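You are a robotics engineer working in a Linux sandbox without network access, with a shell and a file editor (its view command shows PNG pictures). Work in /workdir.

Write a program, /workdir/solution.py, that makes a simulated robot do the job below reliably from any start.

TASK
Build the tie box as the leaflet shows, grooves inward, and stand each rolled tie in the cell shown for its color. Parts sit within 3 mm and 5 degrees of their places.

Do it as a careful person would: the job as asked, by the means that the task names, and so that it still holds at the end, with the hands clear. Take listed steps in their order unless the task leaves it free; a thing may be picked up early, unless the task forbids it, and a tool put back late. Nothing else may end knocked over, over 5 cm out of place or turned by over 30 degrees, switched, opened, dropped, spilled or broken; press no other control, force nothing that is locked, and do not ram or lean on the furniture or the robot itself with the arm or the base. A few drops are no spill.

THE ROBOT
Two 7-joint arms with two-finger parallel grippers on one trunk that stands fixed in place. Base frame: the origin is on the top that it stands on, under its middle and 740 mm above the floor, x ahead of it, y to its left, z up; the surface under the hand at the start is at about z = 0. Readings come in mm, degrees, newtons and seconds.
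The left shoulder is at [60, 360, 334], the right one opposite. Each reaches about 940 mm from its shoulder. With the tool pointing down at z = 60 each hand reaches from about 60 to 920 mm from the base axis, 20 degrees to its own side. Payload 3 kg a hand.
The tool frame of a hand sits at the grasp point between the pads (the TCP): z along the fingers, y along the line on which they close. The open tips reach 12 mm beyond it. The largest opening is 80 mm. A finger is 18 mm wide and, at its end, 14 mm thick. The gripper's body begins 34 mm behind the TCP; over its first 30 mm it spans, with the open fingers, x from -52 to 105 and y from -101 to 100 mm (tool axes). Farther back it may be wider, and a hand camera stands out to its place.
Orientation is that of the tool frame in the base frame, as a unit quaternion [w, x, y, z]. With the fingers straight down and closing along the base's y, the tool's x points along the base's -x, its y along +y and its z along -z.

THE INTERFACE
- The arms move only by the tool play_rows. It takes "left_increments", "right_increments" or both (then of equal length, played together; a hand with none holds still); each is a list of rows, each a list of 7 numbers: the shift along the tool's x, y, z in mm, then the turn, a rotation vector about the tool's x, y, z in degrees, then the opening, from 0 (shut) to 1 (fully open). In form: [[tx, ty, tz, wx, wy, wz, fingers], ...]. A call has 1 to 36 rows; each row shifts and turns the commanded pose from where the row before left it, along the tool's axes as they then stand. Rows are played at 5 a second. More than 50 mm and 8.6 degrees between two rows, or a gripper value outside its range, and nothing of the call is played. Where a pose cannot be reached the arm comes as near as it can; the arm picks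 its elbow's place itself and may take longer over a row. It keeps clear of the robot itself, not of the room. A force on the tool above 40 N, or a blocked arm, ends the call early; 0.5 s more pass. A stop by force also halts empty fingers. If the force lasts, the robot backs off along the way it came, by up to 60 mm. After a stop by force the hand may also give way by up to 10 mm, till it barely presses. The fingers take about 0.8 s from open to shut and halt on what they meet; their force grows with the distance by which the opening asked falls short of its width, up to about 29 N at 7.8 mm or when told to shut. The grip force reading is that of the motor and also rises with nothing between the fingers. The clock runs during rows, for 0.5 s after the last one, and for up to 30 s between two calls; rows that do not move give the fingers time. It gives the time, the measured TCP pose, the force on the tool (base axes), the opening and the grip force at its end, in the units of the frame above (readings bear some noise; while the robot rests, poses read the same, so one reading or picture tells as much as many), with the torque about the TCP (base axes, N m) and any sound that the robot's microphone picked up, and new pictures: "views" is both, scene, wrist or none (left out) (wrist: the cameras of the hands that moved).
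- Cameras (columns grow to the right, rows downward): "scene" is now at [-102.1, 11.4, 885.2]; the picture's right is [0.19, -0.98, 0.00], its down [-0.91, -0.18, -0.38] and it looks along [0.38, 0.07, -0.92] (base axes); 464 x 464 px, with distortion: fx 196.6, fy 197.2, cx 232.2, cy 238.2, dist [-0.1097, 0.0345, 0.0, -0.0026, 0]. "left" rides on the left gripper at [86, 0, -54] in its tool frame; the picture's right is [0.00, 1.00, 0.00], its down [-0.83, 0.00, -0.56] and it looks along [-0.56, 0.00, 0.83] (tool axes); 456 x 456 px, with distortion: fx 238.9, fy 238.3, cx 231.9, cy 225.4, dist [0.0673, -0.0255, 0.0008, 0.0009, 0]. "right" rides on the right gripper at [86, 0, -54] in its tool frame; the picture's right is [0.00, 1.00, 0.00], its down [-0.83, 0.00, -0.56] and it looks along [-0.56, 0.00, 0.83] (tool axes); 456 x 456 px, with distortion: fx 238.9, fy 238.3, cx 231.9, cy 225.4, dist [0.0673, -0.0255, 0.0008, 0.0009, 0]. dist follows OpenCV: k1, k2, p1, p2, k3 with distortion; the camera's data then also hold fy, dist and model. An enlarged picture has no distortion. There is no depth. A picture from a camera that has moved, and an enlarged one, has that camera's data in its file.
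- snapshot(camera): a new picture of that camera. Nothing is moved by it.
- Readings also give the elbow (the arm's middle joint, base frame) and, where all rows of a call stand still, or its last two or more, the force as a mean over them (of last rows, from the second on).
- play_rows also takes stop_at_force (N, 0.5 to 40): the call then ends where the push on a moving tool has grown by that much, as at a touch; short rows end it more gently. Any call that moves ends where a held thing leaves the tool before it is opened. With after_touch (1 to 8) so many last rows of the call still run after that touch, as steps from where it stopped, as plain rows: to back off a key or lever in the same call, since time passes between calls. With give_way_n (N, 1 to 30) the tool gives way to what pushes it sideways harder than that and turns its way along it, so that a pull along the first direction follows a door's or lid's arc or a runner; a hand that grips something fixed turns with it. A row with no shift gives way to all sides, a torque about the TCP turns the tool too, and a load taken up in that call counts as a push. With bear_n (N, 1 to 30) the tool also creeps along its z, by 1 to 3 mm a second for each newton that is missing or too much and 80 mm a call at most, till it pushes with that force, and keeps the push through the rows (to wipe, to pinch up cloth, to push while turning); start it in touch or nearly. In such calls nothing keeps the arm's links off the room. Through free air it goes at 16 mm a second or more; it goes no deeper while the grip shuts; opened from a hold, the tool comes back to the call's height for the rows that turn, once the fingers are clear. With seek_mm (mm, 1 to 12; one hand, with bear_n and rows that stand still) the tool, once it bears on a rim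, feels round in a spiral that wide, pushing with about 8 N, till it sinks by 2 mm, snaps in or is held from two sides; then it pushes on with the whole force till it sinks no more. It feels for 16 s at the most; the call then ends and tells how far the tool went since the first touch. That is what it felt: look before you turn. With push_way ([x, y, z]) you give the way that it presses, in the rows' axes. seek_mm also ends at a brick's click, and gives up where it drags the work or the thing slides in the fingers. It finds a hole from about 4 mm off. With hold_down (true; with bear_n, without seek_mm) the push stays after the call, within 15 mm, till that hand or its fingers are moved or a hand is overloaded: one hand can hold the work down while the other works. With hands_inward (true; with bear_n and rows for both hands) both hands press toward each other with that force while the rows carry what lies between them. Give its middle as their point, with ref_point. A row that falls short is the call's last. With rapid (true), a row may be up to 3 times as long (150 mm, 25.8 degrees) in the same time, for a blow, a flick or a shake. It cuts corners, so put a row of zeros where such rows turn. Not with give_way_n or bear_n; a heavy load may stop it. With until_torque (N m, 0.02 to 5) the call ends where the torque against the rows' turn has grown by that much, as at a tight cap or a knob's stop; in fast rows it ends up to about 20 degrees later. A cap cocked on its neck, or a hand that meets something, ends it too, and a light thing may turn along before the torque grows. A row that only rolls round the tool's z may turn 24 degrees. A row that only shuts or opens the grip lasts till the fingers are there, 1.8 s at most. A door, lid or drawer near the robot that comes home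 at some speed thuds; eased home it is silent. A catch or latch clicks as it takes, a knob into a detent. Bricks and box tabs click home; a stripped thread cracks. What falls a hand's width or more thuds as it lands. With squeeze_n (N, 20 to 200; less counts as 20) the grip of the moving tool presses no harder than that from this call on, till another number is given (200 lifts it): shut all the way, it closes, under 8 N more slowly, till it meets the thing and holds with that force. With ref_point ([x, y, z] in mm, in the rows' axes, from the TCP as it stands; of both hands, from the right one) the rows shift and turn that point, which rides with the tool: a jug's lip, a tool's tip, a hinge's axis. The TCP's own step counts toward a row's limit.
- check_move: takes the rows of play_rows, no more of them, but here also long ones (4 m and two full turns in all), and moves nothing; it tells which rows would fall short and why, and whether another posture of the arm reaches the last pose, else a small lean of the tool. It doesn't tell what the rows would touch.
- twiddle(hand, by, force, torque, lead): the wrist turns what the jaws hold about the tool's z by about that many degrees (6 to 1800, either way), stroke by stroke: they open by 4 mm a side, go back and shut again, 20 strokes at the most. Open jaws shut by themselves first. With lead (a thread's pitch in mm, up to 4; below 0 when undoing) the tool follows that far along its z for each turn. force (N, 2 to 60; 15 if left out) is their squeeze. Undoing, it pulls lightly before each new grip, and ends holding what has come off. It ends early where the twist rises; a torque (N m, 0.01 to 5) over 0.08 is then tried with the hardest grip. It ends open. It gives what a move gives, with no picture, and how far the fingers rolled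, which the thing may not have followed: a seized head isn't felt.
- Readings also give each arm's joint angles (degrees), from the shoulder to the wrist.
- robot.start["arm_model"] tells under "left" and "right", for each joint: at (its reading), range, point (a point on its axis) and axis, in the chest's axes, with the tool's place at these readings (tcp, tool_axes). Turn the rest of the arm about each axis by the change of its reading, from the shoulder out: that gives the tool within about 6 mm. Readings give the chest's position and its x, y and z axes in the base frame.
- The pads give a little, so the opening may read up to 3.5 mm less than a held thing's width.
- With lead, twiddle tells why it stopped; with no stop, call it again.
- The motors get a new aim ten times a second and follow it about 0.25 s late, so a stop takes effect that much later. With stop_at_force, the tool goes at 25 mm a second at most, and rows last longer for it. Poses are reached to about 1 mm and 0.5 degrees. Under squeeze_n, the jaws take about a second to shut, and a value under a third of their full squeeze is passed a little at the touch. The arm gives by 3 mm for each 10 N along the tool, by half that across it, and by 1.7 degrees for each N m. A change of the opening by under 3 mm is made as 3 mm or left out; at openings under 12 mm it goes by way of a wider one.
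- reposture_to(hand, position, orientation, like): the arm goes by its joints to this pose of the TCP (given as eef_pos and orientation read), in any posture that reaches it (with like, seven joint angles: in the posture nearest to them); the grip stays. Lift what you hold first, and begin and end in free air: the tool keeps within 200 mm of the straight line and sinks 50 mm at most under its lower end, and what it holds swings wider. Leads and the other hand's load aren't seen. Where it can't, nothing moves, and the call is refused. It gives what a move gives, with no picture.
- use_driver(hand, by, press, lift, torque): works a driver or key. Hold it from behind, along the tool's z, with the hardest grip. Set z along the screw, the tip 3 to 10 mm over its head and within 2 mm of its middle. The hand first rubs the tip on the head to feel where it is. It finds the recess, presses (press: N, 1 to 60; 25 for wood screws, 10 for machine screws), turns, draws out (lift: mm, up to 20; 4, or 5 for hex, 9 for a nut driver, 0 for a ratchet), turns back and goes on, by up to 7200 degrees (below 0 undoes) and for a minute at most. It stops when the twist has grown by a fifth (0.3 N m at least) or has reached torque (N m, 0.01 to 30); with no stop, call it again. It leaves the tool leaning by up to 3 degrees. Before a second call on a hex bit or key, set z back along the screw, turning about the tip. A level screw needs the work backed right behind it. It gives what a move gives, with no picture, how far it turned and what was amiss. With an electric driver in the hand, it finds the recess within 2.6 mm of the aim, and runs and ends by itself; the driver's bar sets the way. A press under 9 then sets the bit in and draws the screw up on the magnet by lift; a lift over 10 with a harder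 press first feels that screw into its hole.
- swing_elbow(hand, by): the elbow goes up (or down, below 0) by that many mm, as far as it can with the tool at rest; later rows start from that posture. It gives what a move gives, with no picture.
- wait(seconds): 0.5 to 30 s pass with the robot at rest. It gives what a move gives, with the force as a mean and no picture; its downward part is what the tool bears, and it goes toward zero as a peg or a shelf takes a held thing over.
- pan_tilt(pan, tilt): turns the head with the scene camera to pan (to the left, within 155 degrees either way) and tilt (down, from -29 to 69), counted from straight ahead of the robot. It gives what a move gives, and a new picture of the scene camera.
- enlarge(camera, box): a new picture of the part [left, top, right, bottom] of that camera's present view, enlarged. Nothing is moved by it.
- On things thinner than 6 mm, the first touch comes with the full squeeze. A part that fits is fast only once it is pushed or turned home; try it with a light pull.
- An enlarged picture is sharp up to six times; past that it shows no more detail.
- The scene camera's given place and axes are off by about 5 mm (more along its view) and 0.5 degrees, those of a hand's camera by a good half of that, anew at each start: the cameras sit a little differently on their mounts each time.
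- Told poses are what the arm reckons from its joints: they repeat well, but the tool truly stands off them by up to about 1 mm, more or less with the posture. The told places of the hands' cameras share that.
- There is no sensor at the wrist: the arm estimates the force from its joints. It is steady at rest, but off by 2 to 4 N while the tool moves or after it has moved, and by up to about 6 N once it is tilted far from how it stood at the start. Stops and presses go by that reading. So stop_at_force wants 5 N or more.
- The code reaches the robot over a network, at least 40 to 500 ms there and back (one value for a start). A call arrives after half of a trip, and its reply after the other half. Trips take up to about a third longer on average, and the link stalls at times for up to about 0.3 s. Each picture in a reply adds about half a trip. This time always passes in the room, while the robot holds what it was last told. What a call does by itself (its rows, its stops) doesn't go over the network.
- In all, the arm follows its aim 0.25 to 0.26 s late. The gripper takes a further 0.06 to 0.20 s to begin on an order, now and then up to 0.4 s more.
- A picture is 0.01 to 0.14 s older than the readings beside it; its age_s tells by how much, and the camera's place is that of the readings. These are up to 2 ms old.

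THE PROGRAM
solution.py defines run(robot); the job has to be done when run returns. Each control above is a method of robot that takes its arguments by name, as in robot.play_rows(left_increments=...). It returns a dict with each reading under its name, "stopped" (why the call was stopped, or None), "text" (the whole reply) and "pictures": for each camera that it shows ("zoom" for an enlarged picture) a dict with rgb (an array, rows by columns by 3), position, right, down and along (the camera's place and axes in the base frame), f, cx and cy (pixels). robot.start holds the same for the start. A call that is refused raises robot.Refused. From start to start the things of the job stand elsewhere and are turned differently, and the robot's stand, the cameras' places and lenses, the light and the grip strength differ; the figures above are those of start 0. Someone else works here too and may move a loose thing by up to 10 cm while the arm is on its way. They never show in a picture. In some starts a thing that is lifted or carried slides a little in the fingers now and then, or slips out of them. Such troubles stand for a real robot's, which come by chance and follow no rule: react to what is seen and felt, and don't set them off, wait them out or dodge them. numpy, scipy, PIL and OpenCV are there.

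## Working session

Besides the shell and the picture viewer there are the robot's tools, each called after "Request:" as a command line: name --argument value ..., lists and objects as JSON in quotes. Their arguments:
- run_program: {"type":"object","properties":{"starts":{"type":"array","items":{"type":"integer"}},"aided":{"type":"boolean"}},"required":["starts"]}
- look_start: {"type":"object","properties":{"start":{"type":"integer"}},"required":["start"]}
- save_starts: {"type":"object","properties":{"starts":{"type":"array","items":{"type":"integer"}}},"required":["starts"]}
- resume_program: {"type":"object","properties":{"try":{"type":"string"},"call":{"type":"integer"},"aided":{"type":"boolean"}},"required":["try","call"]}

Start 0 reads:
t: 0.0
left_eef_pos: [506.7, 374.9, 321.0]
left_orientation: [0.0, 0.0, 1.0, 0.0]
left_wrist_force: [0.0, 0.0, 0.0]
left_torque: [0.0, 0.0, 0.0]
left_width: 80.0
left_gripper_force: 0.0
left_joint angles: [-2.6, -16.5, 0.6, 138.3, 0.2, 58.2, -2.1]
left_elbow: [49.2, 359.2, 659.9]
right_eef_pos: [546.1, -67.2, 263.6]
right_orientation: [-0.001, 0.0, 1.0, 0.0]
right_wrist_force: [0.0, 0.0, 0.0]
right_torque: [0.0, 0.0, 0.0]
right_width: 80.0
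right_gripper_force: 0.0
right_joint angles: [40.6, 7.7, -9.9, 119.5, 1.7, 53.0, 29.9]
right_elbow: [161.9, -291.0, 635.8]
chest position: [0.1, -0.1, 334.1]
chest axes: [[1.0, 0.0, 0.0], [0.0, 1.0, 0.0], [0.0, 0.0, 1.0]]
head pan, tilt: [11.1, 67.4]
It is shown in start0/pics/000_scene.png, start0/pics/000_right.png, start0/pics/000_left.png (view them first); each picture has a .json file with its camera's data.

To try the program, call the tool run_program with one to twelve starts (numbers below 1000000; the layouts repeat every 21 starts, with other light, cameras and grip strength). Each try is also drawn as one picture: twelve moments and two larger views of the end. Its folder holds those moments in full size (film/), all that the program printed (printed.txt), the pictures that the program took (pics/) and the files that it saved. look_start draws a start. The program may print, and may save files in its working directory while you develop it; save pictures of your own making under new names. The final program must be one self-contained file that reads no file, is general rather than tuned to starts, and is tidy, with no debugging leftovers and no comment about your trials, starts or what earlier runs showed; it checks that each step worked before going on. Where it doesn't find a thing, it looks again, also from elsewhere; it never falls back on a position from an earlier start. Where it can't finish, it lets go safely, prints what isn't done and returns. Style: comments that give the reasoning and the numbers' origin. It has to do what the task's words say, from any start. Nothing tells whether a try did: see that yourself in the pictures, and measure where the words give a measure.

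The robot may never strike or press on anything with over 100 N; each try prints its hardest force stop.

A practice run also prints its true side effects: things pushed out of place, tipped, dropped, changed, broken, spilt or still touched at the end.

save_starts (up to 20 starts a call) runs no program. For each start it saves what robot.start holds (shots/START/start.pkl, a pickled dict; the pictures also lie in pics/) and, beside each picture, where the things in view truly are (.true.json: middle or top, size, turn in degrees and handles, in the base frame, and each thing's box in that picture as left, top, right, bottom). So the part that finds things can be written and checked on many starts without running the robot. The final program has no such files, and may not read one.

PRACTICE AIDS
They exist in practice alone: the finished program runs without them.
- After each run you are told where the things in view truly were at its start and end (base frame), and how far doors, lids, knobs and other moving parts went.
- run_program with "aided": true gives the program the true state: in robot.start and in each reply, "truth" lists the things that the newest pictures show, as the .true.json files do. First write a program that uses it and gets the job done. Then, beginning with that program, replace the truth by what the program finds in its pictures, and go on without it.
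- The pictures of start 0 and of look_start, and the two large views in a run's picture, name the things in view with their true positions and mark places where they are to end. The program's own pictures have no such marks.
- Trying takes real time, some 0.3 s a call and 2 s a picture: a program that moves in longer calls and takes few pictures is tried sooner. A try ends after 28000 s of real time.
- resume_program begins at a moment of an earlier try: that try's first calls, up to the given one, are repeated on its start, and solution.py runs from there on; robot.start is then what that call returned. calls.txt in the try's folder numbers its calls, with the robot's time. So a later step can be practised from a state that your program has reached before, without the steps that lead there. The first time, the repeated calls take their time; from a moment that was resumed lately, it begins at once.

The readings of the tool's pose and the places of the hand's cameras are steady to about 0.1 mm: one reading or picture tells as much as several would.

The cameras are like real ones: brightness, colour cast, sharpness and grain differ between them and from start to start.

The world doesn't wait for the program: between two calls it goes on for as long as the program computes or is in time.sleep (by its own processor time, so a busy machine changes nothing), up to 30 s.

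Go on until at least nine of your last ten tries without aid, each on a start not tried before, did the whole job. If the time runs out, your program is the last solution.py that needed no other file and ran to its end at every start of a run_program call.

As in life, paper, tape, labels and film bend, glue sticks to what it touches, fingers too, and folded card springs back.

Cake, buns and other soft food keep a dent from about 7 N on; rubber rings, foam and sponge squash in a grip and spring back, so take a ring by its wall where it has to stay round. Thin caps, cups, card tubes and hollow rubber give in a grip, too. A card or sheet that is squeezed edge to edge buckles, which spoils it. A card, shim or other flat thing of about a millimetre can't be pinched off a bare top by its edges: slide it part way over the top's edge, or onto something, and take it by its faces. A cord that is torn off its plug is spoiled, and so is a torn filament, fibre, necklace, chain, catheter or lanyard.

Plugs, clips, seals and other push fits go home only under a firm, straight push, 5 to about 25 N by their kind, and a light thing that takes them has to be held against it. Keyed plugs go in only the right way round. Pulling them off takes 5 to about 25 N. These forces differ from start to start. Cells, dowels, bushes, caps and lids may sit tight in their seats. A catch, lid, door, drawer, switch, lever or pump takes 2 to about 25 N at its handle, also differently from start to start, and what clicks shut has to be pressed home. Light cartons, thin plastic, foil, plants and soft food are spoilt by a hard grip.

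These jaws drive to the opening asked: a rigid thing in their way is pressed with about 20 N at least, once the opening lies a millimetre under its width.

```bash
cd /workdir; ls -laR . | head -50; for f in start0/pics/*.json; do echo $f; cat $f; echo; done; nproc; free -g; python3 -c "import cv2, scipy, numpy; print(cv2.__version__, scipy.__version__, numpy.__version__)"
```

```text
.:
total 16
drwxr-xr-x  4 agent agent 4096 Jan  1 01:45 .
drwxr-xr-x 22 root  root  4096 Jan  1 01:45 ..
drwxr-xr-x  2 agent agent 4096 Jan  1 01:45 pics
drwxr-xr-x  3 agent agent 4096 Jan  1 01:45 start0

./pics:
total 8
drwxr-xr-x 2 agent agent 4096 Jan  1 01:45 .
drwxr-xr-x 4 agent agent 4096 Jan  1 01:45 ..

./start0:
total 12
drwxr-xr-x 3 agent agent 4096 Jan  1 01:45 .
drwxr-xr-x 4 agent agent 4096 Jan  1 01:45 ..
drwxr-xr-x 2 agent agent 4096 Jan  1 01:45 pics

./start0/pics:
total 888
drwxr-xr-x 2 agent agent   4096 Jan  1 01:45 .
drwxr-xr-x 3 agent agent   4096 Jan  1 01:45 ..
-rw-r--r-- 1 agent agent    267 Jan  1  1970 000_left.json
-rw-r--r-- 1 agent agent 293534 Jan  1  1970 000_left.png
-rw-r--r-- 1 agent agent    270 Jan  1  1970 000_right.json
-rw-r--r-- 1 agent agent 290048 Jan  1  1970 000_right.png
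-rw-r--r-- 1 agent agent    269 Jan  1  1970 000_scene.json
-rw-r--r-- 1 agent agent 302770 Jan  1  1970 000_scene.png
start0/pics/000_left.json
{"position": [420.9, 375.2, 374.7], "right": [-0.0013, 1.0, -0.0], "down": [0.8282, 0.0012, 0.5604], "along": [0.5604, 0.0007, -0.8282], "f": 238.9, "cx": 231.9, "cy": 225.4, "fy": 238.3, "dist": [0.0673, -0.0255, 0.0008, 0.0009, 0], "model": "radial", "age_s": 0.11}
start0/pics/000_right.json
{"position": [459.5, -66.7, 317.3], "right": [-0.0008, 1.0, 0.0003], "down": [0.8288, 0.0004, 0.5597], "along": [0.5597, 0.0007, -0.8288], "f": 238.9, "cx": 231.9, "cy": 225.4, "fy": 238.3, "dist": [0.0673, -0.0255, 0.0008, 0.0009, 0], "model": "radial", "age_s": 0.099}
start0/pics/000_scene.json
{"position": [-102.1, 11.4, 885.2], "right": [0.1927, -0.9813, 0.0], "down": [-0.906, -0.1779, -0.3841], "along": [0.3769, 0.074, -0.9233], "f": 196.6, "cx": 232.2, "cy": 238.2, "fy": 197.2, "dist": [-0.1097, 0.0345, 0.0, -0.0026, 0], "model": "radial", "age_s": 0.088}
2
               total        used        free      shared  buff/cache   available
Mem:               3           0           3           0           0           3
Swap:              0           0           0
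4.12.0 1.16.1 2.3.5
```

View /workdir/start0/pics/000_scene.png

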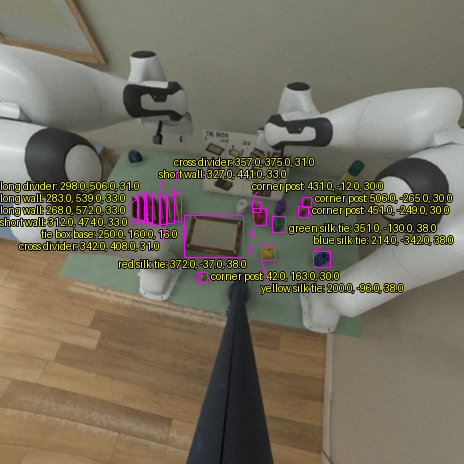

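View /workdir/start0/pics/000_right.png

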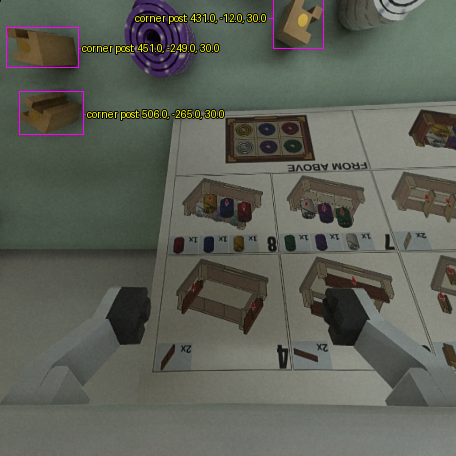

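View /workdir/start0/pics/000_left.png

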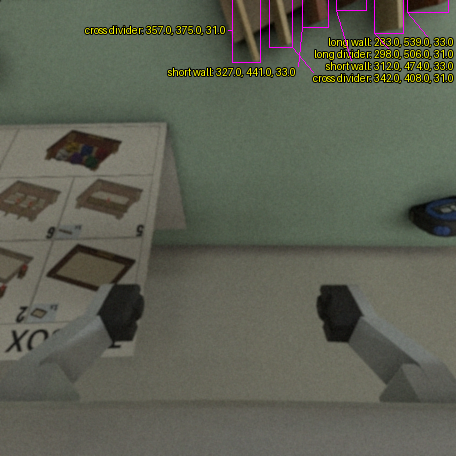

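Request:
save_starts --starts '[0,1,2,3,4,5,6,7,8,9,10,11,12,13,14,15,16,17,18,19]'

```text
shots/0: start.pkl, pics/000_scene.true.json, pics/000_right.true.json, pics/000_left.true.json
shots/1: start.pkl, pics/000_scene.true.json, pics/000_right.true.json, pics/000_left.true.json
shots/2: start.pkl, pics/000_scene.true.json, pics/000_right.true.json, pics/000_left.true.json
shots/3: start.pkl, pics/000_scene.true.json, pics/000_right.true.json, pics/000_left.true.json
shots/4: start.pkl, pics/000_scene.true.json, pics/000_right.true.json, pics/000_left.true.json
shots/5: start.pkl, pics/000_scene.true.json, pics/000_right.true.json, pics/000_left.true.json
shots/6: start.pkl, pics/000_scene.true.json, pics/000_right.true.json, pics/000_left.true.json
shots/7: start.pkl, pics/000_scene.true.json, pics/000_right.true.json, pics/000_left.true.json
shots/8: start.pkl, pics/000_scene.true.json, pics/000_right.true.json, pics/000_left.true.json
shots/9: start.pkl, pics/000_scene.true.json, pics/000_right.true.json, pics/000_left.true.json
shots/10: start.pkl, pics/000_scene.true.json, pics/000_right.true.json, pics/000_left.true.json
shots/11: start.pkl, pics/000_scene.true.json, pics/000_right.true.json, pics/000_left.true.json
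shots/12: start.pkl, pics/000_scene.true.json, pics/000_right.true.json, pics/000_left.true.json
shots/13: start.pkl, pics/000_scene.true.json, pics/000_right.true.json, pics/000_left.true.json
shots/14: start.pkl, pics/000_scene.true.json, pics/000_right.true.json, pics/000_left.true.json
shots/15: start.pkl, pics/000_scene.true.json, pics/000_right.true.json, pics/000_left.true.json
shots/16: start.pkl, pics/000_scene.true.json, pics/000_right.true.json, pics/000_left.true.json
shots/17: start.pkl, pics/000_scene.true.json, pics/000_right.true.json, pics/000_left.true.json
shots/18: start.pkl, pics/000_scene.true.json, pics/000_right.true.json, pics/000_left.true.json
shots/19: start.pkl, pics/000_scene.true.json, pics/000_right.true.json, pics/000_left.true.json
```

Request:
look_start --start 1

```text
t: 0.0
left_eef_pos: [581.1, 286.5, 348.7]
left_orientation: [0.0, 0.0, 1.0, 0.001]
left_wrist_force: [0.0, 0.0, 0.0]
left_torque: [0.0, 0.0, 0.0]
left_width: 80.1
left_gripper_force: 0.1
left_joint angles: [4.8, -4.3, 3.2, 121.2, 0.2, 63.2, 7.9]
left_elbow: [118.0, 351.0, 655.1]
right_eef_pos: [693.5, -359.9, 240.4]
right_orientation: [-0.001, 0.001, 1.0, 0.0]
right_wrist_force: [0.0, 0.0, 0.0]
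right_torque: [0.0, 0.0, 0.0]
right_width: 80.1
right_gripper_force: 0.1
right_joint angles: [0.7, 19.9, -0.7, 105.5, 0.3, 54.7, -0.1]
right_elbow: [245.1, -359.0, 603.0]
chest position: [-0.0, -0.2, 334.0]
chest axes: [[1.0, 0.0, 0.0], [0.0, 1.0, 0.0], [0.0, 0.0, 1.0]]
head pan, tilt: [12.8, 70.2]
pictures: runs/002_start1/pics/000_scene.png, runs/002_start1/pics/000_right.png, runs/002_start1/pics/000_left.png
```

```bash
cd /workdir; cat shots/0/pics/000_scene.true.json; echo; python3 -c "
import pickle
d=pickle.load(open('shots/0/start.pkl','rb'))
for k,v in d.items():
    if k!='pictures': print(k, v)
for k,v in d['pictures'].items(): print(k, {a:(b if a!='rgb' else b.shape) for a,b in v.items()})
"; ls shots/0/pics runs/*
```

```text
{"time_s": 0.0, "things": [{"name": "tie box base", "centre": [250.0, 160.0, 16.0], "size": [253.0, 182.0, 32.0], "yaw": -88.0, "tilt": 0, "foot_top_z": [0.0, 32.0], "box": [184, 215, 243, 257]}, {"name": "corner post", "centre": [451.0, -249.0, 30.0], "size": [24.0, 24.0, 60.0], "yaw": 171.0, "tilt": 0, "foot_top_z": [0.0, 60.0], "box": [298, 206, 308, 217]}, {"name": "corner post", "centre": [42.0, 163.0, 30.0], "size": [24.0, 24.0, 60.0], "yaw": -38.0, "tilt": 0, "foot_top_z": [0.0, 60.0], "box": [198, 272, 207, 282]}, {"name": "corner post", "centre": [506.0, -265.0, 30.0], "size": [24.0, 24.0, 60.0], "yaw": 143.0, "tilt": 0, "foot_top_z": [0.0, 60.0], "box": [302, 197, 311, 207]}, {"name": "corner post", "centre": [431.0, -12.0, 30.0], "size": [24.0, 24.0, 60.0], "yaw": 69.0, "tilt": 0, "foot_top_z": [0.0, 60.0], "box": [252, 201, 260, 212]}, {"name": "long wall", "centre": [268.0, 572.0, 33.0], "size": [204.0, 9.0, 50.0], "yaw": 24.0, "tilt": 0, "foot_top_z": [8.0, 58.0], "box": [131, 196, 137, 219]}, {"name": "long wall", "centre":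 [283.0, 539.0, 33.0], "size": [204.0, 9.0, 50.0], "yaw": 24.0, "tilt": 0, "foot_top_z": [8.0, 58.0], "box": [138, 195, 144, 220]}, {"name": "long divider", "centre": [298.0, 506.0, 31.0], "size": [213.0, 5.0, 46.0], "yaw": 24.0, "tilt": 0, "foot_top_z": [8.0, 54.0], "box": [146, 193, 152, 223]}, {"name": "short wall", "centre": [312.0, 474.0, 33.0], "size": [133.0, 9.0, 50.0], "yaw": 24.0, "tilt": 0, "foot_top_z": [8.0, 58.0], "box": [152, 197, 160, 225]}, {"name": "short wall", "centre": [327.0, 441.0, 33.0], "size": [133.0, 9.0, 50.0], "yaw": 24.0, "tilt": 0, "foot_top_z": [8.0, 58.0], "box": [159, 196, 167, 224]}, {"name": "cross divider", "centre": [342.0, 408.0, 31.0], "size": [142.0, 5.0, 46.0], "yaw": 24.0, "tilt": 0, "foot_top_z": [8.0, 54.0], "box": [166, 194, 174, 223]}, {"name": "cross divider", "centre": [357.0, 375.0, 31.0], "size": [142.0, 5.0, 46.0], "yaw": 24.0, "tilt": 0, "foot_top_z": [8.0, 54.0], "box": [174, 192, 181, 221]}, {"name": "red silk tie", "centre": [372.0, -37.0, 38.0], "size": [52.0, 52.0, 75.0], "yaw": -178.0, "tilt": 0, "foot_top_z": [0.0, 75.0], "box": [253, 208, 266, 225]}, {"name": "blue silk tie", "centre": [214.0, -342.0, 38.0], "size": [52.0, 52.0, 75.0], "yaw": 130.0, "tilt": 0, "foot_top_z": [0.0, 75.0], "box": [313, 251, 330, 267]}, {"name": "yellow silk tie", "centre": [200.0, -96.0, 38.0], "size": [52.0, 52.0, 75.0], "yaw": 9.0, "tilt": 0, "foot_top_z": [0.0, 75.0], "box": [261, 245, 275, 260]}, {"name": "green silk tie", "centre": [351.0, -130.0, 38.0], "size": [52.0, 52.0, 75.0], "yaw": 119.0, "tilt": 0, "foot_top_z": [0.0, 75.0], "box": [272, 216, 285, 232]}]}
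stopped None
text t: 0.0
left_eef_pos: [506.7, 374.9, 321.0]
left_orientation: [0.0, 0.0, 1.0, 0.0]
left_wrist_force: [0.0, 0.0, 0.0]
left_torque: [0.0, 0.0, 0.0]
left_width: 80.0
left_gripper_force: 0.0
left_joint angles: [-2.6, -16.5, 0.6, 138.3, 0.2, 58.2, -2.1]
left_elbow: [49.2, 359.2, 659.9]
right_eef_pos: [546.1, -67.2, 263.6]
right_orientation: [-0.001, 0.0, 1.0, 0.0]
right_wrist_force: [0.0, 0.0, 0.0]
right_torque: [0.0, 0.0, 0.0]
right_width: 80.0
right_gripper_force: 0.0
right_joint angles: [40.6, 7.7, -9.9, 119.5, 1.7, 53.0, 29.9]
right_elbow: [161.9, -291.0, 635.8]
chest position: [0.1, -0.1, 334.1]
chest axes: [[1.0, 0.0, 0.0], [0.0, 1.0, 0.0], [0.0, 0.0, 1.0]]
head pan, tilt: [11.1, 67.4]
t 0.0
left_eef_pos [506.7, 374.9, 321.0]
left_orientation [0.0, 0.0, 1.0, 0.0]
left_wrist_force [0.0, 0.0, 0.0]
left_torque [0.0, 0.0, 0.0]
left_width 80.0
left_gripper_force 0.0
left_joint angles [-2.6, -16.5, 0.6, 138.3, 0.2, 58.2, -2.1]
left_elbow [49.2, 359.2, 659.9]
right_eef_pos [546.1, -67.2, 263.6]
right_orientation [-0.001, 0.0, 1.0, 0.0]
right_wrist_force [0.0, 0.0, 0.0]
right_torque [0.0, 0.0, 0.0]
right_width 80.0
right_gripper_force 0.0
right_joint angles [40.6, 7.7, -9.9, 119.5, 1.7, 53.0, 29.9]
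right_elbow [161.9, -291.0, 635.8]
chest position [0.1, -0.1, 334.1]
chest axes [[1.0, 0.0, 0.0], [0.0, 1.0, 0.0], [0.0, 0.0, 1.0]]
head pan, tilt [11.1, 67.4]
arm_model {'left': {'at': [-2.6, -16.52, 0.64, 138.33, 0.22, 58.22, -2.11], 'range': [[-164.0, 164.0], [-99.0, 99.0], [-164.0, 164.0], [6.0, 174.0], [-164.0, 164.0], [-33.0, 179.0], [-209.0, 119.0]], 'point': [[60.0, 360.0, 0.0], [60.0, 360.0, 0.0], [-29.7, 355.9, 303.0], [49.3, 358.6, 326.4], [418.9, 371.8, 194.1], [418.9, 371.8, 194.1], [506.7, 375.0, 87.0]], 'axis': [[0.0, 0.0, -1.0], [-0.0454, 0.999, 0.0], [0.284, 0.0129, -0.9587], [-0.0346, 0.9994, 0.0032], [-0.8492, -0.0311, 0.5272], [-0.0366, 0.9993, 0.0], [0.0007, 0.0, 1.0]], 'slides': [False, False, False, False, False, False, False], 'tcp': [506.7, 375.0, -13.0], 'tool_axes': [[-1.0, 0.0002, 0.0007], [0.0002, 1.0, 0.0], [-0.0007, 0.0, -1.0]]}, 'right': {'at': [40.65, 7.71, -9.86, 119.47, 1.72, 53.0, 29.88], 'range': [[-164.0, 164.0], [-99.0, 99.0], [-164.0, 164.0], [6.0, 174.0], [-164.0, 164.0], [-33.0, 179.0], [-209.0, 119.0]], 'point': [[60.0, -360.0, 0.0], [60.0, -360.0, 0.0], [92.2, -332.4, 313.2], [162.5, -290.6, 302.3], [470.1, -111.1, 136.6], [470.1, -111.1, 136.6], [546.3, -67.3, 29.5]], 'axis': [[0.0, 0.0, 1.0], [-0.6514, 0.7587, 0.0], [0.1019, 0.0874, 0.9909], [-0.5131, 0.858, -0.023], [0.6919, 0.3975, -0.6027], [-0.4976, 0.8674, 0.0009], [-0.0015, 0.0002, -1.0]], 'slides': [False, False, False, False, False, False, False], 'tcp': [546.1, -67.3, -70.5], 'tool_axes': [[-1.0, 0.0007, 0.0015], [0.0007, 1.0, 0.0002], [-0.0015, 0.0002, -1.0]]}}
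scene {'position': array([-102.1,   11.4,  885.2]), 'right': array([ 0.1927, -0.9813,  0.    ]), 'down': array([-0.906 , -0.1779, -0.3841]), 'along': array([ 0.3769,  0.074 , -0.9233]), 'f': 196.6, 'cx': 232.2, 'cy': 238.2, 'fy': 197.2, 'dist': array([-0.1097,  0.0345,  0.    , -0.0026,  0.    ]), 'model': 'radial', 'age_s': 0.088, 'rgb': (464, 464, 3)}
right {'position': array([459.5, -66.7, 317.3]), 'right': array([-8.e-04,  1.e+00,  3.e-04]), 'down': array([8.288e-01, 4.000e-04, 5.597e-01]), 'along': array([ 5.597e-01,  7.000e-04, -8.288e-01]), 'f': 238.9, 'cx': 231.9, 'cy': 225.4, 'fy': 238.3, 'dist': array([ 0.0673, -0.0255,  0.0008,  0.0009,  0.    ]), 'model': 'radial', 'age_s': 0.099, 'rgb': (456, 456, 3)}
left {'position': array([420.9, 375.2, 374.7]), 'right': array([-0.0013,  1.    , -0.    ]), 'down': array([0.8282, 0.0012, 0.5604]), 'along': array([ 5.604e-01,  7.000e-04, -8.282e-01]), 'f': 238.9, 'cx': 231.9, 'cy': 225.4, 'fy': 238.3, 'dist': array([ 0.0673, -0.0255,  0.0008,  0.0009,  0.    ]), 'model': 'radial', 'age_s': 0.11, 'rgb': (456, 456, 3)}
runs/002_start1:
pics

shots/0/pics:
000_left.json
000_left.png
000_left.true.json
000_right.json
000_right.png
000_right.true.json
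000_scene.json
000_scene.png
000_scene.true.json
```

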